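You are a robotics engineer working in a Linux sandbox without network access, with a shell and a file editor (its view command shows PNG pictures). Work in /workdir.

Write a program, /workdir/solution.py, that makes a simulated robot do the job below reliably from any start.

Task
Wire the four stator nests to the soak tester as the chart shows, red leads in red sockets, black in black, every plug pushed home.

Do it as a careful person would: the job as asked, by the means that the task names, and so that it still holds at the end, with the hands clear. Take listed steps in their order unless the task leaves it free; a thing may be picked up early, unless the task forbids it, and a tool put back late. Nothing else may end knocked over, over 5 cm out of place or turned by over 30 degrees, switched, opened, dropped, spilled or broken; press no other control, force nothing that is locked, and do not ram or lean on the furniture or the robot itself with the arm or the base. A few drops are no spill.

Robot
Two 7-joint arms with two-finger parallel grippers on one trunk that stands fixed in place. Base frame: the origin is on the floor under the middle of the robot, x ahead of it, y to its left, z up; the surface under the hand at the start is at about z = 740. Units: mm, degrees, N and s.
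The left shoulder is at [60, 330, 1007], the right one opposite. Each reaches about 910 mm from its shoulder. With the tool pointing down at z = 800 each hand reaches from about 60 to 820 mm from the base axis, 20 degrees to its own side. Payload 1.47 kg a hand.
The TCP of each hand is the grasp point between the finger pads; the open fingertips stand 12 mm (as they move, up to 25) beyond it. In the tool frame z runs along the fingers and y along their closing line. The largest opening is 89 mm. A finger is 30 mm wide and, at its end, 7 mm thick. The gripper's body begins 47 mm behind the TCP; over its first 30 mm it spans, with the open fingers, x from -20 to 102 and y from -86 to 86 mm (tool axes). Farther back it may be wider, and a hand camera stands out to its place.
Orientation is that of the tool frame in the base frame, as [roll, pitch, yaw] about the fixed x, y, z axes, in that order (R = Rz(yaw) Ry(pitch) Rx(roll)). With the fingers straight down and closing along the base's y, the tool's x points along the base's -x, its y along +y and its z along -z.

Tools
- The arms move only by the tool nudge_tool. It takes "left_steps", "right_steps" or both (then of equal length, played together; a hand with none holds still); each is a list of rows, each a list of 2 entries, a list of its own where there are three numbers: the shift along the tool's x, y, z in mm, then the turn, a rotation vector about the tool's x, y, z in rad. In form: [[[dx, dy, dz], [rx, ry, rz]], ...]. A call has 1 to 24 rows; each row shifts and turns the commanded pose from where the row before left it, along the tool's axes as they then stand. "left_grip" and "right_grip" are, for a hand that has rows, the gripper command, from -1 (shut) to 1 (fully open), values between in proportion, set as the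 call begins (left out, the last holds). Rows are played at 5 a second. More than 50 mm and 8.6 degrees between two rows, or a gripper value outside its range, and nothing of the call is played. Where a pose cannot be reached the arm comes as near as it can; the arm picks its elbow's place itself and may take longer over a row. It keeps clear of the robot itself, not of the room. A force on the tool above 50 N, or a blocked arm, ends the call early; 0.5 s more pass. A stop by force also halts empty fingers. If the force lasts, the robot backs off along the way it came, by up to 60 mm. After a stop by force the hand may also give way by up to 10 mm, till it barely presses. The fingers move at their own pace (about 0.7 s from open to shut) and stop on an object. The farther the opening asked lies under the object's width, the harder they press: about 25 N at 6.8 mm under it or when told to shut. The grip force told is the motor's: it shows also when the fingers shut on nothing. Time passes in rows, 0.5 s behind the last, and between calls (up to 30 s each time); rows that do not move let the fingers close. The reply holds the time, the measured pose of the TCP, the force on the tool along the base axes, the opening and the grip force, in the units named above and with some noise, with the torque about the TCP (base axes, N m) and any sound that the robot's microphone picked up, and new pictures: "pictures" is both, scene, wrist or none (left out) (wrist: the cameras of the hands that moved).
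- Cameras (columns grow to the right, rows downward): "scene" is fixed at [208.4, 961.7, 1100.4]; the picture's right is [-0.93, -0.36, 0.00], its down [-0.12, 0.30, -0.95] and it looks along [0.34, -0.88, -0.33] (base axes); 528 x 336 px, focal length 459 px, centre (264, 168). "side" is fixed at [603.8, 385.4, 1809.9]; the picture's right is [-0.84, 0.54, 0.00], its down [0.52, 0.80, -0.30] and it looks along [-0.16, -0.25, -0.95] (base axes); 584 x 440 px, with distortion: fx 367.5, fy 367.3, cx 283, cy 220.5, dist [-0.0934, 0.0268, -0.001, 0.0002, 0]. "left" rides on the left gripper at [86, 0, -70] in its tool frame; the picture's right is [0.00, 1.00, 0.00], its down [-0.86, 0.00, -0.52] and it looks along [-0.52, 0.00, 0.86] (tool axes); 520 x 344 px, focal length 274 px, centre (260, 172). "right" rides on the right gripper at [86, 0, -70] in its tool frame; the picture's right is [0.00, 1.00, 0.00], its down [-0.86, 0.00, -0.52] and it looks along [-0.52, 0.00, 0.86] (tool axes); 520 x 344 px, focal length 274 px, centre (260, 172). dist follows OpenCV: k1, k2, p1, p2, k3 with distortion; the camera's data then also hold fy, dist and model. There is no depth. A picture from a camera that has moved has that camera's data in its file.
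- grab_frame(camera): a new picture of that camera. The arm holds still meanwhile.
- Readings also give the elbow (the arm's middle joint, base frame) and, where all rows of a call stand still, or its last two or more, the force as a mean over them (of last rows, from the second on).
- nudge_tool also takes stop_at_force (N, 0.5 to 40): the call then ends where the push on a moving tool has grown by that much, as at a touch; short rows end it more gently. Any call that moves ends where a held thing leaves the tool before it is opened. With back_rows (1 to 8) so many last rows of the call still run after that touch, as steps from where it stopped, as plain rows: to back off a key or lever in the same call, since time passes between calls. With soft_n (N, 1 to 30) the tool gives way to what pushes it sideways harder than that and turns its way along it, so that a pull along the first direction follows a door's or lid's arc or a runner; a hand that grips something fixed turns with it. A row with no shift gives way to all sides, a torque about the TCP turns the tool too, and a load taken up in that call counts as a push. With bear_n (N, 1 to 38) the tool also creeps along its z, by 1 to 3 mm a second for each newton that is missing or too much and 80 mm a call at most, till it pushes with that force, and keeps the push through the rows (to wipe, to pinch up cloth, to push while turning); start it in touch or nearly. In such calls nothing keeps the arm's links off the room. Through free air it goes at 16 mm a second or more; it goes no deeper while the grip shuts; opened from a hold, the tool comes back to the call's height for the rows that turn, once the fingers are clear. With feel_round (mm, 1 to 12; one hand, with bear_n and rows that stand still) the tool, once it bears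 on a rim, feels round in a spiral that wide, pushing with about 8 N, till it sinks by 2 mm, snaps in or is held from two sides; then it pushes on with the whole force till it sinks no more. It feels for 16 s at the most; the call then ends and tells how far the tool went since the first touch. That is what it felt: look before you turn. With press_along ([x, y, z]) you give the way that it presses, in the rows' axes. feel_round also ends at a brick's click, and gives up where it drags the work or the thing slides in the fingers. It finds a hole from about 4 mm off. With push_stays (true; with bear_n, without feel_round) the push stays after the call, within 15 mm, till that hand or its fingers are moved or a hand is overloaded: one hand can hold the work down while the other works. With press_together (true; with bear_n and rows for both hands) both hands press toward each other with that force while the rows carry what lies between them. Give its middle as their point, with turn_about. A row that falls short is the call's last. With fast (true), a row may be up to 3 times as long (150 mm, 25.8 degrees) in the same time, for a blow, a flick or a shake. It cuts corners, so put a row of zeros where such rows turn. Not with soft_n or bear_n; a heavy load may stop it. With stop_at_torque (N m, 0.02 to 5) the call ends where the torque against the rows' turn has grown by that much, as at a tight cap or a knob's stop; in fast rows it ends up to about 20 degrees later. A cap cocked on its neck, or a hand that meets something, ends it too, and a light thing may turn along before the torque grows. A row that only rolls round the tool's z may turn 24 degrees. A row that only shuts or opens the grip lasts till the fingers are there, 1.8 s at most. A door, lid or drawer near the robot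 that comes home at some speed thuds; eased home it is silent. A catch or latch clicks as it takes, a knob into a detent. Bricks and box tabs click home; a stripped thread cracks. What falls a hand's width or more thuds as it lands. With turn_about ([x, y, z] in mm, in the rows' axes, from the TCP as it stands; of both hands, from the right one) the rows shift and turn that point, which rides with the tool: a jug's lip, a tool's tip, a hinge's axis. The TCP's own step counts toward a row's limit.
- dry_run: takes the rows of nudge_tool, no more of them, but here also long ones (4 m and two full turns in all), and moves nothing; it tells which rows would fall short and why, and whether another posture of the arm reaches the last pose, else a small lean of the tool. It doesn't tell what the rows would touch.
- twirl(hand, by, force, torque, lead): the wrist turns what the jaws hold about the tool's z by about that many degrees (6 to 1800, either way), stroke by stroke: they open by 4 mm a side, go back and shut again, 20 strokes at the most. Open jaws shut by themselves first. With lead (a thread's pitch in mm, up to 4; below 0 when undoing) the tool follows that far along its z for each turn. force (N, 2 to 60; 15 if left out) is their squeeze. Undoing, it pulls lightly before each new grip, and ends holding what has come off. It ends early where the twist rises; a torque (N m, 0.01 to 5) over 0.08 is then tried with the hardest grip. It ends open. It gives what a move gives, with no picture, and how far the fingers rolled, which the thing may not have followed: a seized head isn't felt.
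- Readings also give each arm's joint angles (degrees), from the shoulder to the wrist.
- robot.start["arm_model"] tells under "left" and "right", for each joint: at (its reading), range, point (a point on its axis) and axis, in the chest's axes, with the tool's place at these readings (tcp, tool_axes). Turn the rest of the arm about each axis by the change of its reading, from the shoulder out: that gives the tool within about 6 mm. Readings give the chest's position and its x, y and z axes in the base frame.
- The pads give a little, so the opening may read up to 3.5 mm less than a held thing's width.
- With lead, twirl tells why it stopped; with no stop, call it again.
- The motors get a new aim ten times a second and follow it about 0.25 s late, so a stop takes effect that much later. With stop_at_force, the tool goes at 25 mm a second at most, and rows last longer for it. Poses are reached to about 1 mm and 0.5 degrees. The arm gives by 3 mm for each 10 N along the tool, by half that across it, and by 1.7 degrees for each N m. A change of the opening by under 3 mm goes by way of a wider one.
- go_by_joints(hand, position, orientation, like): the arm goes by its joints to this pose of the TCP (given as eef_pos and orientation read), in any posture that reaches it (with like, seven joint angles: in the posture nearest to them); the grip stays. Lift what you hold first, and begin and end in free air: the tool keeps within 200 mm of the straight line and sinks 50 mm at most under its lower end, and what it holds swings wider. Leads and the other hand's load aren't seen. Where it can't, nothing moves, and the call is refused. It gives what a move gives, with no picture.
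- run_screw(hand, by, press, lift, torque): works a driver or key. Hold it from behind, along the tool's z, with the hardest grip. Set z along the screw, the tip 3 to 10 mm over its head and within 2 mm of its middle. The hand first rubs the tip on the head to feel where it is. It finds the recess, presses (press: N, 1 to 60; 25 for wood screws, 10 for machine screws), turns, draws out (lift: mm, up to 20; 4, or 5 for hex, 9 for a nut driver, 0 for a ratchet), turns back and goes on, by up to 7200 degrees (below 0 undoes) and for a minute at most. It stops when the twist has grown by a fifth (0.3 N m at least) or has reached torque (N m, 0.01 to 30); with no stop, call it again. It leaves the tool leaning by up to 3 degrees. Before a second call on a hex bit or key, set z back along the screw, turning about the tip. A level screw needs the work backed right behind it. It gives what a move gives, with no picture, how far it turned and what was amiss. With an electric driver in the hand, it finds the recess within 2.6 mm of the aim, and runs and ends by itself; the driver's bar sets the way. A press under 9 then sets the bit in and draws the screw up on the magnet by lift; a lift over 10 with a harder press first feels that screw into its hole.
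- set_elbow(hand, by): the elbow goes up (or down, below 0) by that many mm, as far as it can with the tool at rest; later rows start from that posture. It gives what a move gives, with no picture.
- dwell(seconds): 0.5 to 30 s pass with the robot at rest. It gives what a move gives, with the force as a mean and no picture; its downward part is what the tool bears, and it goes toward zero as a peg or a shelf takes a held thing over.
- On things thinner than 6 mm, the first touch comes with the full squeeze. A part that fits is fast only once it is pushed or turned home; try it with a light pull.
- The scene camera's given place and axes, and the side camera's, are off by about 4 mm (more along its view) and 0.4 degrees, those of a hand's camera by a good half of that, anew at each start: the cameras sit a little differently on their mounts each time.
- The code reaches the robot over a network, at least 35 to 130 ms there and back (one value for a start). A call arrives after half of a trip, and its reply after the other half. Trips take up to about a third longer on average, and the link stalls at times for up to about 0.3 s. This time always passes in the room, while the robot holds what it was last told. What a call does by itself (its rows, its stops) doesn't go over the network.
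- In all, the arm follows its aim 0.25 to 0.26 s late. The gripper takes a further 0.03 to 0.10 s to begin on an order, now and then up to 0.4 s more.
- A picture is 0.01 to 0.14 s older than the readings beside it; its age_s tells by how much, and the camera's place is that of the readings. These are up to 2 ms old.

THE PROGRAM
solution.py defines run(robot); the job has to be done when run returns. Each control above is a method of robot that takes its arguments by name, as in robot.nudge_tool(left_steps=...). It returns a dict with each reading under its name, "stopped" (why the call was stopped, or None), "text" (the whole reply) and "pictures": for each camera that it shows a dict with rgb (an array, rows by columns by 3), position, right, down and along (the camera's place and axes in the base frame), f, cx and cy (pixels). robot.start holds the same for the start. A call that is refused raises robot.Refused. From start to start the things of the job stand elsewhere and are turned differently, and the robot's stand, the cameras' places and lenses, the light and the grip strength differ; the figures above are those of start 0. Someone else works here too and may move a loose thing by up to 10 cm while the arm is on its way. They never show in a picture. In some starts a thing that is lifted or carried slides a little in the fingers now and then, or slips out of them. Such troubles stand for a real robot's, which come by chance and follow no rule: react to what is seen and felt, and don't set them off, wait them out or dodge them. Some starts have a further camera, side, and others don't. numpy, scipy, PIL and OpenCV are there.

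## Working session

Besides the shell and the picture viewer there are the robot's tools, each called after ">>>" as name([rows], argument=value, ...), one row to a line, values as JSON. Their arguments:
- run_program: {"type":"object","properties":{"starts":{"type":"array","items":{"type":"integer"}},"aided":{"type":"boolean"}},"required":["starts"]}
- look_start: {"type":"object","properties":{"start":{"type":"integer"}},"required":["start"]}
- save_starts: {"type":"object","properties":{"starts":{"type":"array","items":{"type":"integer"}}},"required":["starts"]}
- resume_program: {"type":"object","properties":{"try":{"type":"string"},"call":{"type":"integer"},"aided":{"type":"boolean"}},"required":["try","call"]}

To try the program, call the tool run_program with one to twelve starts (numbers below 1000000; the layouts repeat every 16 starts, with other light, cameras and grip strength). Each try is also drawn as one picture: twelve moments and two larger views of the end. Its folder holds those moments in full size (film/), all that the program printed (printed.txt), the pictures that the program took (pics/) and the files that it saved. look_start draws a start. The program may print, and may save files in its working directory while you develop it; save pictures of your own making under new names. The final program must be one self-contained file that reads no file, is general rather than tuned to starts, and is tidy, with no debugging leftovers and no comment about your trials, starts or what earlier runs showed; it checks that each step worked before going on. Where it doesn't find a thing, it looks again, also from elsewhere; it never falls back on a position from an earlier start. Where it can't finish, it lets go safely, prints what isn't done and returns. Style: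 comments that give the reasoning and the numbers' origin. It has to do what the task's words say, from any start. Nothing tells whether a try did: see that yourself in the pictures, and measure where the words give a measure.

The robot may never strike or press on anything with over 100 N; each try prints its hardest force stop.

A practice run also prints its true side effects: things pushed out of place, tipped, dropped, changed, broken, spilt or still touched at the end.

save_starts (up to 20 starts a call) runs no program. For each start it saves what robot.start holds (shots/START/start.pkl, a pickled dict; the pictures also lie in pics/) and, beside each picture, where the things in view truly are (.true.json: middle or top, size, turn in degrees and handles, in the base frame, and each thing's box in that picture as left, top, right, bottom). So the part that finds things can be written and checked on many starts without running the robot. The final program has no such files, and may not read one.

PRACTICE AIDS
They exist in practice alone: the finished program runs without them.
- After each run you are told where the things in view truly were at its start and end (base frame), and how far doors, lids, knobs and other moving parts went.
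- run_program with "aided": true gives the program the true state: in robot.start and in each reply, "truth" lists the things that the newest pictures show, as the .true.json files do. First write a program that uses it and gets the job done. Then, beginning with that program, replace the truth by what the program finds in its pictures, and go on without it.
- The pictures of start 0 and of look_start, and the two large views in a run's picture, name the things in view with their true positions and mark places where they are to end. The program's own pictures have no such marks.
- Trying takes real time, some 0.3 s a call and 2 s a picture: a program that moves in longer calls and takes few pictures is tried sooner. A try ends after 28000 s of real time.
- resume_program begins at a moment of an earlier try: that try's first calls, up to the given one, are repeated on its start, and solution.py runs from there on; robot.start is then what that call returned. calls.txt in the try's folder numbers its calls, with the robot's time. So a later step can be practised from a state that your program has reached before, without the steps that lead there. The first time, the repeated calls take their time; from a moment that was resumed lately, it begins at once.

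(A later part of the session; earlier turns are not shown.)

```bash
cd /workdir && cat src/g_job.py
```

```text
# ------------------------------------------------------------------ the job

def socket_name(socket):
    row, column = socket
    return f"{('red', 'black')[column % 2]} {('1234', 'ABCD')[row][column // 2]}"


class Side:
    """One hand's share of the links, wired with the leads that lie on its side."""

    # Places to look from, as arguments of look. The fingers hide a part of each picture.
    NEAR = [(0, 130, 320), (0, 290, 320)]
    WIDE = [(-150, 170, 330, -110), (130, 170, 330, -70)]
    FAR = [(110, 350, 340, -90, 12), (-110, 350, 340, -90, 12)]

    def __init__(self, hand, ground, links):
        self.hand, self.ground, self.bench = hand, ground, ground.bench
        self.worker = Worker(hand, ground)
        self.plan = self.worker.plan
        # The outer socket comes first: the lead's other plug can then lie on the mat beside the boxes.
        self.links = [tuple(sorted(link, key=lambda socket: hand.side * socket[1])) for link in links]
        self.begun = None     # the link last begun
        self.resting = []     # the other leads' plugs, as they lay then
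        self.laid = None      # where its free plug was last laid
        self.options = {}     # for each socket, where a free plug can be laid
        self.tried_grasps, self.tried_stances, self.tried_landings = [], [], []
        self.survey = self.busy = None

    @property
    def to_do(self):
        return [link for link in self.links if not self.ground.standing.issuperset(link)]

    @property
    def first(self):
        """The place of the socket whose lead waits for its second plug to be put in, or None."""
        if self.begun in self.to_do and self.begun[0] in self.ground.standing:
            return self.bench.sockets[self.begun[0]]
        return None

    # -- looking

    def look(self, ahead, out, height, yaw=-90, tilt=0):
        self.worker.rise()
        place = self.bench.point(ahead, self.hand.side * (self.bench.end + out), height)
        return self.hand.look_from(place, self.hand.yaw(yaw), tilt)

    def look_about(self, wide):
        places = wide * self.WIDE + self.NEAR
        middle = self.bench.point(0, self.hand.side * (self.bench.end + 190))
        self.survey = Survey(self.ground, [self.look(*place) for place in places], middle, (350, 260))

    def check_sockets(self):
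        """Strike off the sockets whose whole ring shows in a slanting view: a plug would hide part of it."""
        self.hand.link.popped = False
        for out in (-20, -170):
            view = self.look(-190, out, 290, 180, 20)
            for socket in list(self.ground.standing):
                if socket_pixel(view, self.bench.sockets[socket], 3) is not None:
                    print("socket", socket_name(socket), "has lost its plug")
                    self.ground.note(socket, False)

    def plugs(self, colour):
        """The lying plugs of a colour, joined to leads by their cords and by the way
        a lead lies untouched: plugs side by side, 38 apart."""
        plugs = self.survey.plugs(colour)
        ends = [(p.point(-BARREL / 2 - RELIEF), p.yaw, CORD - 50) for p in plugs]
        traces = [self.survey.follow(plug, ends) for plug in plugs]
        bonds = []
        for (i, a), (j, b) in itertools.combinations(enumerate(plugs), 2):
            along, across = ((b.middle - a.middle) @ heading(a.yaw + q) for q in (0, 90))
            twins = abs(wrap(a.yaw - b.yaw)) < 15 and abs(along) < 12 and abs(abs(across) - 38) < 8
            bonds.append((max(traces[i][j][0], traces[j][i][0]) + 0.6 * twins, i, j))
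        for bond, i, j in sorted(bonds, reverse=True):
            a, b = plugs[i], plugs[j]
            if a.partner is None and b.partner is None and bond > 0.55:
                a.partner, b.partner, a.cord, b.cord = b, a, traces[i][j][1], traces[j][i][1]
        return plugs

    def free_plug(self):
        """The other plug of the lead that has one plug in, or None. It is the one that has come to
        the others; where those have moved too, it has no partner and lies about where it was laid."""
        colour = self.begun[0][1] % 2
        plugs, others = self.plugs(colour), [p for p in self.resting if p.colour == colour]
        fresh = [p for p in plugs if not any(p.matches(other, 6, 12) for other in others)]
        say("loose", [(round(np.linalg.norm(p.middle - self.first)), round(np.linalg.norm(p.middle - self.laid)), round(float(p.score), 2), p.partner is None) for p in fresh], "of", len(plugs), len(others))
        if len(fresh) > 1 or len(plugs) - len(fresh) < len(others):
            fresh = [p for p in fresh if p.partner is None and np.linalg.norm(p.middle - self.laid) < 90]
        fresh = [p for p in fresh if np.linalg.norm(p.middle - self.first) < CORD + 25]
        if len(fresh) != 1:
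            return None
        fresh[0].partner, fresh[0].cord = None, fresh[0].point([0, -150])[:, :2]
        return fresh[0]

    # -- choosing

    def stance(self, link):
        """The camera's heading for both plugs of a link that leaves their cord without twist:
        across the link, on the robot's side. A twisted cord flops over the sockets."""
        return self.hand.side * yaw_of(self.bench.sockets[link[1]] - self.bench.sockets[link[0]]) - 105

    def crowded(self, places):
        return self.survey.grid.sample(self.busy, places, outside=5.0)

    def mat_places(self):
        return [self.bench.point(ahead, self.hand.side * (self.bench.end + out), PLUG_RADIUS)
                for ahead in range(-200, 201, 20) for out in range(80, 301, 20)]

    def goals(self, plug):
        """Free places to lay a plug where the hand fits at its full lean, the least trouble first.
        A cord springs back unless it runs straight back from the plug."""
        anchor, found = plug.point(-150) if self.first is None else self.first, []
        for place, twist in itertools.product(self.mat_places(), (-120, -105, -90, -75, -60, 75, 90, 105)):
            goal = Plug(plug.colour, place, self.hand.yaw(twist))
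            cord = (place - anchor)[:2]
            bend = abs(wrap(goal.yaw - yaw_of(cord)))
            if self.first is None or (200 < np.linalg.norm(cord) < 295 and bend < 50):
                found.append((np.linalg.norm(place - plug.middle) / 150 + bend / 60, goal))
        crowds = self.crowded([goal.middle for _, goal in found])
        ranked = (found[i][1] for i in np.argsort([cost for cost, _ in found] + 1.5 * crowds))
        return (goal for goal in ranked if all(self.plan.easy(Grasp(goal).above(0, back)) for back in (10, -15)))

    def landings(self, socket):
        """How a lead's free plug may come to lie, the least trouble first: (trouble, plug, hand's pose).
        It comes down on its pin and falls toward the socket. At 285 from there the cord has no
        slack to speak of; slack makes it bow out and hang on a stator."""
        if socket not in self.options:
            self.options[socket] = []
            for twist, distance in itertools.product(range(50, 141, 10), (225, 255, 285)):
                yaw = self.hand.yaw(twist)
                place = self.bench.sockets[socket] + distance * heading(yaw) + (PLUG_RADIUS - BOX_HEIGHT) * UP
                plug = Plug(None, place, yaw)
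                hang = self.plan.hanging(plug.point(30))
                if hang is not None and any(self.plan.easy(Grasp(plug, lean).pose) for lean in (20, 0)):
                    direct = np.mean([self.plan.easy(Grasp(plug, LEAN, skew).pose) for skew in (-15, 0, 15)])
                    self.options[socket].append((abs(twist - 90) / 70 + (285 - distance) / 80 - 0.4 * direct, plug, hang))
        found = []
        for trouble, plug, hang in self.options[socket]:
            crowd = 1.5 * self.crowded(plug.point([-25, 0, 25])).mean() + 0.2 * self.crowded(plug.point([-100, -60])).mean()
            tried = sum(np.linalg.norm(plug.middle - place) < 45 for s, place in self.tried_landings if s == socket)
            found.append((trouble + crowd + tried, plug, hang))
        return sorted(found, key=lambda landing: landing[0])

    def grasps(self, plug):
        """The ways to take a plug, the least trouble first."""
        tried = [g for g in self.tried_grasps if plug.matches(g.plug, 10, 15)]

        def trouble(grasp):
            alike = sum(1 + (abs(g.skew - grasp.skew) < 20) for g in tried if (g.lean == LEAN) == (grasp.lean == LEAN))
            detour = 0 if grasp.lean == LEAN else 1.2 + abs(grasp.lean - 10) / 100
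            return (grasp.skew / 25) ** 2 + 10 * grasp.clutter(self.survey) + detour + alike

        return sorted((Grasp(plug, lean, skew) for lean in (LEAN, 40, 20, 0, -25)
                       for skew in (0, 15, -15, 30, -30, 45, -45)), key=trouble)

    # -- doing

    def get(self, plug):
        """Take the plug so that it can be put in: at the full lean where that fits, or else
        more upright, to carry it to a better place and regrip there. False if it cannot be reached."""
        self.busy, goals = self.survey.busy(plug), None
        for grasp in self.grasps(plug):
            poses, goal = self.plan.approach(grasp), None
            if poses and grasp.lean != LEAN:
                goals = goals or list(itertools.islice(self.goals(plug), 40))
                goal = next((g for g in goals if self.plan.easy(Grasp(g, grasp.lean).pose)
                             and self.plan.route(grasp.above(30), Grasp(g, grasp.lean).above(15), grasp.hold)), None)
            if poses and (goal or grasp.lean == LEAN):
                say("FETCH" if goal else "TAKE", plug.middle[:2].round(), round(plug.yaw), grasp.lean, grasp.skew, "cl", round(grasp.clutter(self.survey), 2), *(("to", goal.middle[:2].round(), goal.yaw) if goal else ()))
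                self.tried_grasps.append(grasp)
                self.worker.take(grasp, *poses)
                if goal:
                    self.laid = self.laid if self.first is None else goal.middle
                    self.worker.regrip(goal, grasp.lean)
                return True
        return False

    def follow_one(self, ways, **pace):
        """Carry the held plug along the first of the ways (lists of poses) that is clear and within reach."""
        for stops in ways:
            way = self.plan.through([self.hand.pose, *stops], self.worker.hold)
            if way and self.hand.can_follow(way):
                self.hand.move(*way, **pace)
                self.worker.check_held()
                return True
        return False

    def carry_in(self, link, socket, ways):
        """Put the held plug in; `ways` gives the ways to the socket for a heading of the camera."""
        hand, hold = self.hand, self.worker.hold
        tried = [yaw for s, yaw in self.tried_stances if s == socket]
        for yaw in self.plan.stances(socket, hold, self.stance(link), tried)[:10]:
            hover, home = (hold.upright(yaw, self.bench.sockets[socket] + h * UP) for h in (HOVER, -PIN - 5))
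            for stops in ways(yaw):
                way = self.plan.through([hand.pose, *stops, hover], hold)
                if way and hand.can_follow(way + [home]):
                    say("CARRY", socket_name(socket), "psi", yaw, len(stops))
                    hand.move(*way, step=30, angle=7.5)
                    self.worker.check_held()
                    self.tried_stances.append((socket, yaw))
                    return self.worker.put_in(socket, yaw, sweep=bool(tried))
        raise Trouble(f"there is no way to socket {socket_name(socket)}")

    def begin(self, link):
        """Lift the held lead clear of all others, let its free plug down on a free place, put the held one in."""
        hand, (place, axes) = self.hand, self.hand.pose
        self.begun, yaw = link, yaw_of(axes[:, 1]) + 90

        def lifts(hang):
            for share in (0, 0.25, 0.5, 0.75, 1):
                top = self.plan.hanging(place + share * (hang[0] - place))
                if top is not None:
                    yield [(place + 60 * UP, axes), top]
                    yield [(place + 40 * UP, axes), (0.5 * (place + top[0]), tool_axes(yaw, 20)), top]

        for trouble, plug, hang in self.landings(link[0])[:6]:
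            if self.follow_one(lifts(hang)):
                say("SPREAD", plug.middle[:2].round(), round(plug.yaw), round(np.linalg.norm(plug.middle - self.bench.sockets[link[0]])), round(trouble, 1), "top", hand.pose[0].round())
                self.laid = plug.middle
                self.tried_landings.append((link[0], plug.middle))
                # Twelve rows last two swings of the hanging plug, which leaves it at rest.
                if self.follow_one([[hang]], step=max(np.linalg.norm(hang[0] - hand.pose[0]), 1.0) / 11.5):
                    halfway = 0.6 * hang[0] + 0.4 * (self.bench.sockets[link[0]] + 100 * UP), hang[1]
                    return self.carry_in(link, link[0], lambda yaw: ([], [halfway]))
                break
        raise Trouble("the lead cannot be lifted and laid out")

    def finish(self):
        """Put the held second plug in. It passes high over the first, which lifts the cord clear of all other plugs."""
        (place, axes), hold = self.hand.pose, self.worker.hold
        first, second = (self.bench.sockets[socket] for socket in self.begun)

        def ways(yaw):
            for height, lean in itertools.product((200, 140), (20, LEAN)):
                lifted = place + 0.35 * (first - place) + 130 * UP, tool_axes(yaw_of(axes[:, 1]) + 90, lean)
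                yield [(place + 0.05 * (first - place) + 50 * UP, axes), lifted,
                       hold.upright(yaw, first + height * UP), hold.upright(yaw, second + ENTRY * UP)]

        self.carry_in(self.begun, self.begun[1], ways)

    def first_plug(self):
        """Choose a lead and a link of its colour, and begin it."""
        plugs, tasks = [p for colour in (RED, BLACK) for p in self.plugs(colour)], []
        for plug in plugs:
            lead = [p.point(np.arange(-24, 28, 4))[:, :2] for p in (plug, plug.partner) if p]
            lead = np.vstack(lead + ([] if plug.cord is None else [plug.cord]))
            over = self.survey.mean[1 - plug.colour] - self.survey.mean[plug.colour]
            trouble = (min((self.survey.grid.sample(over, lead) > 0.4).sum(), 3)   # another lead lies on it
                       + 2 * (plug.partner is None) - plug.score + 10 * Grasp(plug).clutter(self.survey)
                       + (not self.plan.easy(Grasp(plug).pose))
                       + sum(plug.matches(g.plug, 10, 15) for g in self.tried_grasps))
            self.busy = self.survey.busy(plug)
            for link in self.to_do:
                if link[0][1] % 2 == plug.colour and self.landings(link[0]):
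                    # Leads near the boxes first, which clears the way for the cords; the outermost sockets last.
                    way = np.linalg.norm(plug.middle - self.bench.sockets[link[0]] - 40 * self.bench.ahead)
                    outermost = link[0][1] in (0, 7)
                    tasks.append((trouble + self.landings(link[0])[0][0] + way / 200 + 0.4 * outermost, plug, link))
        for _, plug, link in sorted(tasks, key=lambda task: task[0]):
            self.resting = [p for p in plugs if p is not plug and p is not plug.partner]
            self.laid = plug.point(-150)
            if self.get(plug):
                return self.begin(link)
        raise Trouble("no plug that is wanted is seen within reach")

    def lay_anew(self, link, socket, plug=None):
        """Pull a lead's one plug out and begin the link again: that frees its other plug wherever it lies."""
        say("PULL OUT")
        self.resting = [p for colour in (RED, BLACK) for p in self.survey.plugs(colour) if not (plug and p.overlaps(plug))]
        self.busy = self.survey.busy(plug or Plug(None, self.bench.sockets[socket], 0))
        self.laid = self.bench.point(0, self.hand.side * (self.bench.end + 250))
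        self.worker.pull_out(socket, self.stance(link))
        self.begin(link)

    def put_away(self):
        """After a failed step: put a held plug down on the mat, and get the fingers clear."""
        hand, hold, (place, axes) = self.hand, self.worker.hold, self.hand.pose

        def ways():
            anchor, spots = self.laid if self.first is None else self.first, np.array(self.mat_places())
            cord = np.linalg.norm(spots - anchor, axis=1)
            trouble = self.crowded(spots) + np.abs(cord - 220) / 50 + np.linalg.norm(spots - place, axis=1) / 200
            over = np.append((place if self.first is None else anchor)[:2], self.bench.top + 200)
            for spot, twist in itertools.product(spots[np.argsort(trouble)[:5]], (-160, -120, -80)):
                yield [hold.upright(hand.yaw(twist), tip) for tip in (over, spot + 90 * UP, spot)]

        if hold is not None and hand.opening > 2 * PLUG_RADIUS - 3:
            level = abs(axes[2] @ hold.axis) < 0.3 and place[2] < self.bench.floor + 150
            if not level and self.follow_one(ways()):
                self.laid = hand.pose[0]
            else:
                hand.shift((self.bench.floor + 20 - place[2]) * UP, step=5, stop_at_force=3)
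        self.worker.let_go()

    def step(self, failures):
        """Put one plug in. After a failure the look is wider; after two, a lead with one plug in is laid anew."""
        self.look_about(wide=failures > 0)
        if self.first is not None:
            plug = self.free_plug()
            if plug is not None and failures % 3 < 2 and self.get(plug):
                return self.finish()
            if failures == 0:
                raise Trouble("the lead's other plug is not seen within reach")
            return self.lay_anew(self.begun, self.begun[0], plug)
        for link in self.to_do:
            for socket in self.ground.standing.intersection(link):
                return self.lay_anew(link, socket)
        self.first_plug()

    def wire(self):
        """Work until all links are wired and a last look confirms it, or nothing helps."""
        failures, checked = 0, False
        for _ in range(40):
            try:
                if self.hand.link.popped or not (self.to_do or checked):
                    self.check_sockets()
                    checked = not self.to_do
                if not self.to_do or failures > 6:
                    break
                self.step(failures)
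                failures = 0
            except Trouble as trouble:
                failures += 1
                print(f"{self.hand.name} hand: {trouble}")
                say("TROUBLE", trouble)
                for recover in (self.put_away, self.worker.let_go):
                    if attempt(recover):
                        break
        for leave in (self.worker.rise, self.hand.park):
            attempt(leave)


def attempt(action):
    """Whether the action went through."""
    try:
        action()
    except Trouble as trouble:
        print(trouble)
        return False
    return True


def find_bench(hands):
    """Find the sockets, then calibrate both cameras on them."""
    views = [View(hand, hand.link.now["pictures"][hand.name]) for hand in hands]
    hands[1].park()
    rough = find_lattice(views)
    for place, tilt in (([380, 60, 1120], 42), ([430, 60, 1120], 25), ([380, -60, 1150], 50), ([400, 200, 1150], 35)):
        if rough is None:
            views.append(hands[0].look_from(place, 180, tilt))
            rough = find_lattice(views)
    if rough is None:
        raise Trouble("the tester and the nests are not found")
    lattice = np.array([*rough[:2], BENCH_Z + BOX_HEIGHT, rough[2], ROW_GAP, 0, PAIR_PITCH, PAIR_WIDTH])
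    bench, views = Bench(lattice), []
    for number, hand in enumerate(hands):
        for ahead, out, height, yaw, tilt in ((-110, 60, 270, 180, 32), (-170, 60, 170, 180, 62),
                                              (-30, -20, 180, -90, 45), (-30, 110, 240, -90, 0)):
            views.append((number, hand.look_from(bench.point(ahead, hand.side * out, height), hand.yaw(yaw), tilt)))
        hand.park()
    return Bench(adjust(hands, views, lattice)), [view for _, view in views]


def find_links(hand, bench):
    """The pairs of sockets to join, from the chart, which stands behind the nests."""
    for left, height in ((30, 260), (-110, 260), (170, 260), (30, 200), (-40, 320)):
        ports = read_chart(hand.look_from(bench.point(-50, left, height), 180, 84))
        if ports is not None:
            print("the chart says", ", ".join(f"{nest} to {port + 1}" for nest, port in zip("ABCD", ports)))
            return [((1, 2 * nest + colour), (0, 2 * port + colour))
                    for nest, port in enumerate(ports) for colour in (RED, BLACK)]
    raise Trouble("the chart cannot be read")


def wire_all(hands):
    """Each hand wires the two red and the two black links nearest to its side."""
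    bench, views = find_bench(hands)
    links = sorted(find_links(hands[0], bench), key=lambda pair: pair[0][1] + pair[1][1])
    ground, sides = Ground(bench), []
    for hand in hands:
        nearest = [[pair for pair in links[::hand.side] if pair[0][1] % 2 == colour] for colour in (RED, BLACK)]
        sides.append(Side(hand, ground, nearest[RED][:2] + nearest[BLACK][:2]))
        views += [sides[-1].look(*place) for place in Side.WIDE + Side.NEAR + Side.FAR]
        ground.carve(views)
        sides[-1].wire()
    for side in sides:   # one hand may have pulled out a plug of the other's, or cleared the way for it
        if side.to_do:
            side.wire()
    undone = [" to ".join(map(socket_name, link)) for side in sides for link in side.to_do]
    print("not done: " + ", ".join(undone) if undone else "all eight leads are wired")


def run(robot):
    link = Link(robot)
    hands = [Hand(link, "left"), Hand(link, "right")]
    if not attempt(lambda: wire_all(hands)):
        print("the wiring is not done")
        for hand in hands:
            attempt(hand.park)
```

```bash
cd /workdir && cat src/d_scene.py src/e_plan.py
```

```text
# ---------------------------------------------------------- what is around

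RED, BLACK, METAL = 0, 1, 2   # the first two are also the parity of their sockets' columns


def table_blue(view):
    """The bench mat's blueness in this picture, whatever the camera's colour cast."""
    blue = blueness(view.rgb)[view.clear > 0]
    return max(float(np.percentile(blue, 80)), 0.12)


class Ground:
    """Heights over the bench: the boxes, whatever else stands there, and the plugs put in."""

    def __init__(self, bench):
        self.bench = bench
        self.grid = Grid.around(bench.middle, np.array([480, 820]), 4.0)
        self.fixed = bench.heights(self.grid.xy)
        self.things = np.zeros(self.grid.shape)
        self.table = np.ones(self.grid.shape, bool)
        self.standing = set()   # (row, column) of the sockets that hold a plug
        self._update()

    def _update(self):
        self.heights = np.maximum(self.fixed, self.things)
        for socket in self.standing:
            near = np.linalg.norm(self.grid.xy - self.bench.sockets[socket][:2], axis=2) < PLUG_RADIUS + 1
            self.heights[near] = BOX_HEIGHT + BARREL + RELIEF
        arches = self.heights + 25 * (self.heights == BOX_HEIGHT + BARREL + RELIEF)   # a cord rises from its plug
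        self.grown = {margin: cv2.dilate(heights, disc(margin // 4))
                      for margin, heights in ((4, self.heights), (8, self.heights), (16, arches))}

    def note(self, socket, filled):
        (self.standing.add if filled else self.standing.discard)(socket)
        self._update()

    def carve(self, views):
        """Whatever hides the blue mat in all views is a thing; it ends, at the most,
        at the height where a line of sight passes over it and meets the mat."""
        mats = [(blueness(v.rgb) > 0.55 * table_blue(v)).astype(np.float32) for v in views]
        sure = [cv2.erode(mat, disc(1)) for mat in mats]

        def free(points, masks):
            looks = [view.at(points, mask) for view, mask in zip(views, masks)]
            return np.any([(value > 0.9) & seen for value, seen in looks], axis=0)

        mat = free(self.grid.points(self.bench.floor), mats).astype(np.uint8)
        outline = cv2.convexHull(cv2.findNonZero(cv2.morphologyEx(mat, cv2.MORPH_OPEN, disc(3))))
        self.table = cv2.fillConvexPoly(np.zeros_like(mat), outline, 1) > 0
        ahead, left = self.bench.local(self.grid.xy)
        boxes = (np.abs(left) < self.bench.end + 50) & (np.abs(ahead - 38) < 170)
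        hidden = cv2.morphologyEx((self.table & (mat == 0) & ~boxes).astype(np.uint8), cv2.MORPH_OPEN, disc(1))
        hidden = ndimage.binary_fill_holes(hidden).astype(np.uint8)
        hidden = cv2.morphologyEx(hidden, cv2.MORPH_OPEN, disc(5)) > 0   # leads make no patch 44 across
        hidden = cv2.dilate(hidden.astype(np.uint8), disc(3)).astype(bool) & (mat == 0) & ~boxes | hidden
        self.things = np.zeros(self.grid.shape)
        for height in range(10, 360, 10):
            self.things[hidden] = height
            if height >= 190:   # only the chart behind the nests is taken to be taller
                hidden &= ahead > self.bench.row + 140
            if hidden.any():
                hidden[hidden] = ~free(self.grid.points(self.bench.floor + height)[hidden], sure)
        self._update()

    def room(self, points, margin):
        """Height of the points over what is under them or within the margin beside."""
        index = np.rint((points[..., :2] - self.grid.low) / self.grid.cell).astype(int)
        index = np.clip(index, 0, np.array(self.grid.shape) - 1)
        return points[..., 2] - self.bench.floor - self.grown[margin][index[..., 0], index[..., 1]]

    def shade(self, view, grid):
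        """Cells of a grid on the bench that something hides from the view."""
        xy, eye = grid.xy[::3, ::3], view.placed()[0] - self.bench.floor * UP
        hidden = np.zeros(xy.shape[:2], bool)
        for level in (8, 18, 29, 40, 54, 67, 81, 120, 160):
            share = min((level - PLUG_RADIUS) / (eye[2] - PLUG_RADIUS), 1)
            hidden |= self.grid.sample(self.heights, xy + share * (eye[:2] - xy), order=0) > level
        return np.kron(hidden, np.ones((3, 3), bool))[:grid.shape[0], :grid.shape[1]]


class Plug:
    """A lying plug: the middle of its barrel and the heading of its pin."""

    def __init__(self, colour, middle, yaw):
        self.colour, self.middle, self.yaw = colour, np.asarray(middle), wrap(yaw)
        self.score = 0.0                        # how well the pictures show it
        self.partner, self.cord = None, None    # the lead's other plug, and the way there

    def point(self, along, across=0.0):
        along, across = np.asarray(along)[..., None], np.asarray(across)[..., None]
        return self.middle + along * heading(self.yaw) + across * heading(self.yaw + 90)

    def matches(self, other, distance, angle):
        return np.linalg.norm(self.middle - other.middle) < distance and abs(wrap(self.yaw - other.yaw)) < angle

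    def overlaps(self, other):
        apart = other.middle - self.middle
        return abs(apart @ heading(self.yaw)) < 24 and abs(apart @ heading(self.yaw + 90)) < 9


def plug_pattern():
    """Places (along, across) round a barrel's middle, and two sets of weights for its colour.
    The first counts it where only a barrel reaches and on the cord, and against it all round
    those; the second tells how lopsided the barrel is, as a bare cord would fill one side."""
    along, across = np.mgrid[-42:43, -12:13].astype(float)
    side = np.abs(across)
    barrel, tail, pin = np.abs(along) < 14, along < -14, (along > 14) & (along < 26)
    rim = barrel & (side > 2) & (side < 6)
    parts = ((rim, 0.75),
             (barrel & (side > 7), -0.4),
             (tail & (side < 2), 0.25),
             (tail & (along > -30) & (side > 3) & (side < 8), -0.3),
             (pin & (side > 2) & (side < 8), -0.3),
             ((along > 29) & (side < 4), -0.25))
    weights = sum(weight * part / part.sum() for part, weight in parts)
    return along, across, np.stack([weights, 0.75 * rim * np.sign(across) / rim.sum()])


class Survey:
    """Maps, from above, of how much each millimetre looks like a red or a black lead."""

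    ALONG, ACROSS, WEIGHTS = plug_pattern()

    def __init__(self, ground, views, middle, half):
        self.ground, self.views = ground, views
        self.grid = grid = Grid.around(middle, np.asarray(half), 1.0)
        self.level = ground.bench.floor + PLUG_RADIUS
        taken = ((ground.things > 0) | (ground.fixed > 0) | ~ground.table).astype(np.uint8)
        self.open = ground.grid.sample(cv2.dilate(taken, disc(1)), grid.xy, order=0) == 0
        maps, seen = map(np.array, zip(*[self._look(view) for view in views]))
        near = np.array([np.linalg.norm(grid.points(self.level) - view.placed()[0], axis=2) ** -2
                         for view in views]) * seen
        self.seen = seen.any(0)
        self.mean = ((maps * near[:, None]).sum(0) / (near.sum(0) + 1e-12)).astype(np.float32)
        self.most = maps.max(0)
        self.leads = np.maximum(self.mean[RED], self.mean[BLACK])

    def _look(self, view):
        rgb, seen = view.at(self.grid.points(self.level))
        seen &= self.open & ~self.ground.shade(view, self.grid)
        usual = np.median(rgb[seen], axis=0) if seen.any() else 0
        around = cv2.medianBlur(np.where(seen[..., None], rgb, usual).astype(np.uint8), 41).astype(np.float32)
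        light = rgb[..., 2] / (around[..., 2] + 1)
        tint = blueness(rgb) / np.maximum(blueness(around), 0.4 * table_blue(view))
        black = ramp(light, 1.1, 0.85) * ramp(tint, 0.8, 0.35)   # shadows are as dark, but stay blue
        red = redness(rgb) * ramp(-blueness(rgb), 0.0, 0.3)
        fringe = cv2.dilate(red, disc(2))   # red and blue blur into a dark grey
        metal = ramp(rgb[..., 1] / (around[..., 1] + 1), 1.15, 1.7) * (1 - red)
        return np.stack([red, black * (1 - fringe), metal]) * seen, seen

    def _score(self, pose, colour):
        plug = Plug(colour, [*pose[:2], self.level], pose[2])
        values = self.grid.sample(self.mean[colour], plug.point(self.ALONG, self.ACROSS))
        match, lopsided = (self.WEIGHTS * values).sum((1, 2))
        return match - abs(lopsided)

    def _glint(self, plug):
        """Of the bare pin: it tells a plug's front from its back, and a plug from a shadow."""
        points = plug.point(np.arange(16, 27)[:, None], np.arange(-2, 3))
        return self.grid.sample(self.mean[METAL], points).max(1).mean()

    def plugs(self, colour, least=0.5):
        """The plugs of a colour, best first: sought every 2 mm and 15 degrees, then fitted."""
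        coarse = cv2.blur(self.mean[colour], (3, 3))[::2, ::2]
        offsets = 2.0 * np.moveaxis(np.indices((45, 45)) - 22, 0, -1)
        yaws, scores = np.arange(-180.0, 180.0, 15.0), []
        for yaw in yaws:
            index = [offsets @ heading(yaw)[:2] - self.ALONG[0, 0], offsets @ heading(yaw + 90)[:2] - self.ACROSS[0, 0]]
            match, lopsided = (cv2.filter2D(coarse, -1, 4 * ndimage.map_coordinates(w, index, order=1))
                               for w in self.WEIGHTS)
            scores.append(match - np.abs(lopsided))
        scores = np.array(scores)
        best, found = scores.max(0), []
        for i, j in zip(*np.nonzero((best > least - 0.15) & (best == ndimage.maximum_filter(best, 5)))):
            first = np.append(self.grid.xy[2 * i, 2 * j], yaws[scores[:, i, j].argmax()])
            simplex = first + np.vstack([np.zeros(3), np.diag([1.5, 1.5, 6.0])])
            fit = minimize(lambda pose: -self._score(pose, colour), first, method="Nelder-Mead",
                           options=dict(initial_simplex=simplex, xatol=0.1, fatol=1))
            for pose in (fit.x, fit.x + [0, 0, 180]):
                plug = Plug(colour, [*pose[:2], self.level], pose[2])
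                plug.score = 0.75 * self._score(pose, colour) + 0.25 * self._glint(plug)
                found.append(plug)
        plugs = []
        for plug in sorted(found, key=lambda p: -p.score):
            if plug.score > least and not any(p.overlaps(plug) for p in plugs):
                plugs.append(plug)
        return plugs

    def busy(self, plug):
        """How much of other leads, or of anything but mat, lies round each place.
        A cord through it counts 1, a plug on it 3; from 45 away they count an eighth of that."""
        others = np.maximum(ramp(self.leads, 0.15, 0.7), 0.4 * ~self.open).astype(np.float32)
        lines = [p.point([-BARREL, BARREL])[:, :2] for p in (plug, plug.partner) if p] + [plug.cord]
        cells = [np.rint((line - self.grid.low)[:, ::-1]).astype(np.int32) for line in lines if line is not None]
        return 13 * cv2.GaussianBlur(cv2.polylines(others, cells, False, 0, 17), (0, 0), 22)

    def follow(self, plug, ends):
        """Follow a plug's cord, keeping the 400 likeliest ways at each step of 4 mm.
        For each end (point, heading of the cord or None, least length) this gives
        the mean evidence along the best way there, and that way."""
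        own, other = self.most[plug.colour], self.most[1 - plug.colour]
        # What is hidden, or crossed by the other colour, speaks neither for nor against.
        own = cv2.GaussianBlur(ramp(own, 0.1, 0.7), (0, 0), 1.0)
        evidence = np.maximum(own, 0.45 * np.maximum(cv2.dilate(other, disc(2)), ~self.seen))
        bends = np.radians([0, -5, 5, -11, 11, -20, 20, -32, 32])
        ways = plug.point(-BARREL / 2 - RELIEF)[None, None, :2]
        angle, total = np.radians([plug.yaw + 180]), np.zeros(1)
        best = [(0.0, None)] * len(ends)
        for step in range(1, int((CORD + 60) / 4)):
            parent = np.repeat(np.arange(len(ways)), len(bends))
            angle = (angle[:, None] + bends).ravel()
            place = ways[parent, -1] + 4 * np.c_[np.cos(angle), np.sin(angle)]
            total = (total[:, None] - 1.5 * bends ** 2).ravel() + self.grid.sample(evidence, place, outside=0.45)
            order = np.argsort(-total)
            state = np.rint(np.c_[place / 3, wrap(np.degrees(angle)) / 12][order]).astype(int) @ [1, 1 << 12, 1 << 24]
            keep = order[np.sort(np.unique(state, return_index=True)[1])[:400]]
            ways = np.concatenate([ways[parent[keep]], place[keep, None]], axis=1)
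            angle, total = angle[keep], total[keep]
            for n, (end, yaw, length) in enumerate(ends):
                there = np.linalg.norm(ways[:, -1] - end[:2], axis=1) < 8
                if yaw is not None:
                    there &= np.cos(angle - np.radians(yaw)) > 0.7
                if 4 * step >= length and there.any() and total[there][0] / step > best[n][0]:
                    best[n] = (total[there][0] / step, ways[there][0])
        return best


# ----------------------------------------------------------------- planning

LEAN = 60.0         # of the hand over the cord; its underside is then 15 over the bench
GRIP_BACK = 19.0    # of the fingers' lower corner behind the barrel's front: under 15 their other
                    # corner meets the box before the plug is home, over 22 the barrel sits askew
HOVER = 48.0        # of a pin over its socket: clear of the standing plugs' 38
ENTRY = 100.0       # ... where it starts straight down; the longest link's cord allows little more
HANG = 430.0        # of the TCP over the bench, for a lead to hang free from one plug
CLEAR = 225.0       # ... and for the hand to be over everything there, the cords' arches too


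def hand_surface():
    """Points on the fingers and on the rest of the hand, in tool axes, as measured in pictures."""
    fingers = [[x, side * (inner + y), z] for x in (-15, -5, 5, 15) for side in (1, -1)
               for inner in (PLUG_RADIUS, OPENING / 2)
               for y, z in ((0, 25), (7, 25), (8, 15), (10, 5), (14, -5), (18, -15), (26, -25))]
    knuckles = itertools.product((-8, 8), (-64, -52, 52, 64), (-33, -49, -65))
    body = [p for p in itertools.product((-38, -19, 0, 19, 38), np.linspace(-52, 52, 9), range(-45, -151, -15))
            if abs(p[0]) == 38 or abs(p[1]) == 52 or p[2] == -45]
    wrist = [46 * heading(a) + z * UP for a in range(0, 360, 20) for z in range(-165, -286, -20)]
    outline = ((-60, -80), (-60, -99), (-60, -118), (-48, -80), (96, -66), (84, -72), (72, -79),
               (102, -75), (107, -85), (58, -95), (45, -108))   # a box on the back, and the camera
    boxes = [[x, y, z] for x, z in outline for y in (-15, 0, 15)]
    return np.array(fingers, float), np.vstack([list(knuckles), body, wrist, boxes])


class Hold:
    """A plug in the fingers: its tip and the way its pin points, in tool axes."""

    def __init__(self, pose, tip, direction):
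        self.tip, self.axis = (tip - pose[0]) @ pose[1], direction @ pose[1]

    def points(self):
        return self.tip - np.arange(0, PIN + BARREL + RELIEF, 8)[:, None] * self.axis

    def upright(self, yaw, tip):
        """The tool's pose with the pin straight down, its tip there and the camera toward yaw."""
        axes = tool_axes(yaw, -np.degrees(np.arctan2(self.axis[0], self.axis[2])))
        return tip - axes @ self.tip, axes


class Grasp:
    """A way to take a lying plug. With a skew, the closing fingers turn the plug into line.
    Only the full lean gives a hold with which the plug can be put in."""

    def __init__(self, plug, lean=LEAN, skew=0.0):
        self.plug, self.lean, self.skew, self.yaw = plug, lean, skew, plug.yaw + skew
        self.opening = OPENING + abs(skew) / 4
        self.pin, axes = heading(self.yaw), tool_axes(self.yaw, lean)
        # The middle of the fingers' ends is over the same spot at every lean, their lower corner on the bench.
        ahead = BARREL / 2 - GRIP_BACK + FINGER_HALF * np.cos(np.radians(LEAN))
        ends = plug.middle + ahead * self.pin + (FINGER_HALF * abs(axes[2, 0]) - PLUG_RADIUS) * UP
        self.pose = ends - FINGER_TIP * axes[:, 2], axes
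        self.hold = Hold(self.pose, plug.middle + (BARREL / 2 + PIN) * self.pin, self.pin)

    def above(self, height, back=0.0):
        return self.pose[0] + height * UP - back * self.pin, self.pose[1]

    def clutter(self, survey):
        """How much of other leads lies where the fingers come down and close, 0 to 1."""
        first, last = (-18, 2) if self.lean > 30 else (-14, 18)
        along, across = np.mgrid[first:last, 10:int(self.opening / 2) + 9]
        beside = Plug(None, self.plug.middle, self.yaw)
        return max(survey.grid.sample(survey.leads, beside.point(along, side * across)).mean() for side in (1, -1))


class Planner:
    """Poses and ways for one hand that are within its reach and clear of the things about."""

    FINGERS, BODY = hand_surface()
    BALL = np.array([unit(p) for p in itertools.product((-1, 0, 1), repeat=3) if any(p)])

    def __init__(self, hand, ground):
        self.hand, self.ground, self.bench = hand, ground, ground.bench

    def room(self, pose, margin, points):
        return self.ground.room(pose[0] + points @ pose[1].T, margin).min()

    def arm_room(self, joints):
        """Of the wrist and the forearm, taken as balls of 60."""
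        points = self.hand.arm.forward(joints)[2]
        middles = points[5] + np.array([0, 0.2, 0.4])[:, None] * (points[3] - points[5])
        return self.ground.room(middles[:, None] + 60 * self.BALL, 16).min()

    def fits(self, pose, bend=-90):
        """Whether the hand can work there, the wrist bent by at least that; the fingertips may be down on a surface."""
        if self.room(pose, 8, self.BODY) < 4 or self.room(pose, 4, self.FINGERS) < -1:
            return False
        joints = self.hand.reach(pose)
        return joints is not None and joints[5] > np.radians(bend) and self.arm_room(joints) > 0

    def easy(self, pose):
        """Whether it fits with the wrist well bent and the forearm not turned over.
        A wrist that goes through its straight position comes down on the boxes."""
        return self.fits(pose, 22) and abs(self.hand.reach(pose)[4]) < np.radians(115)

    def through(self, stops, hold=None):
        """The way through the stops, if it is within reach and no tighter than at its ends; else None."""
        stops = stops[:1] + [b for a, b in zip(stops, stops[1:]) if np.any(a[0] != b[0])]
        points = np.vstack([self.FINGERS, self.BODY] + ([hold.points()] if hold else []))
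        wanted = min(12, self.room(stops[0], 16, points), self.room(stops[-1], 16, points)) - 1
        legs = list(zip(stops, stops[1:]))
        if any(self.room(pose, 4, points) < -1 or self.room(pose, 16, points) < wanted
               for leg in legs for pose in self.hand.between(*leg, 12, 5)):
            return None
        here = np.linalg.norm(stops[0][0] - self.hand.pose[0]) < 10
        start = self.hand.joints if here else self.hand.reach(stops[0])
        joints = None if start is None else self.hand.track(start, stops)
        if joints is None or any(self.arm_room(j) < 0 for j in joints[1:]):
            return None
        return [pose for leg in legs for pose in self.hand.between(*leg, 500, 45)]

    def route(self, start, goal, hold=None):
        """A way to the goal: straight, or else up, over and down, as low as will do; or None."""
        way = self.through([start, goal], hold)
        for rise in (0, 35, 70, 120, 190):
            level = max(start[0][2], goal[0][2]) + rise
            way = way or self.through([start, *[(np.append(p[:2], level), a) for p, a in (start, goal)], goal], hold)
        return way

    def approach(self, grasp):
        """A pose high over the plug, and one under it that shows the plug just past the fingertips; or None."""
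        if self.easy(grasp.pose) and self.easy(grasp.above(30)):
            for (height, back), nearer in itertools.product(((35, 45), (50, 25), (70, 0)), (0, 50, 100)):
                place, axes = look = grasp.above(height, back)
                high = np.array([place[0] - nearer, place[1], self.bench.floor + CLEAR]), axes
                if (self.fits(look) and self.easy(high) and self.through([high, look])
                        and self.route(look, grasp.above(15))):
                    return high, look
        return None

    def stances(self, socket, hold, best, avoid=()):
        """Headings of the camera with which the hand can push a plug home, the nearest to the best first."""
        found = []
        for twist in range(-210, 141, 10):
            yaw = self.hand.yaw(twist)
            home, entry = (hold.upright(yaw, self.bench.sockets[socket] + h * UP) for h in (-PIN, ENTRY))
            if self.fits(home) and self.hand.reach(entry) is not None:
                # The camera had better not come down on a standing plug's cord.
                cost = abs(twist - best) / 60 + max(0.0, 8 - self.room(home, 16, self.BODY)) / 25
                found.append((cost + sum(abs(wrap(yaw - other)) < 25 for other in avoid), yaw))
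        return [yaw for _, yaw in sorted(found)]

    def hanging(self, place):
        """A pose in which the held lead's other plug hangs over the place, 45 behind the TCP; or None."""
        for yaw in map(self.hand.yaw, (-100, -80, -60, -40)):
            pose = np.append(place[:2], self.bench.floor + HANG) + 45 * heading(yaw), tool_axes(yaw, LEAN)
            if self.hand.reach((pose[0] + [25, 0, 0], pose[1])) is not None:
                return pose
        return None
```

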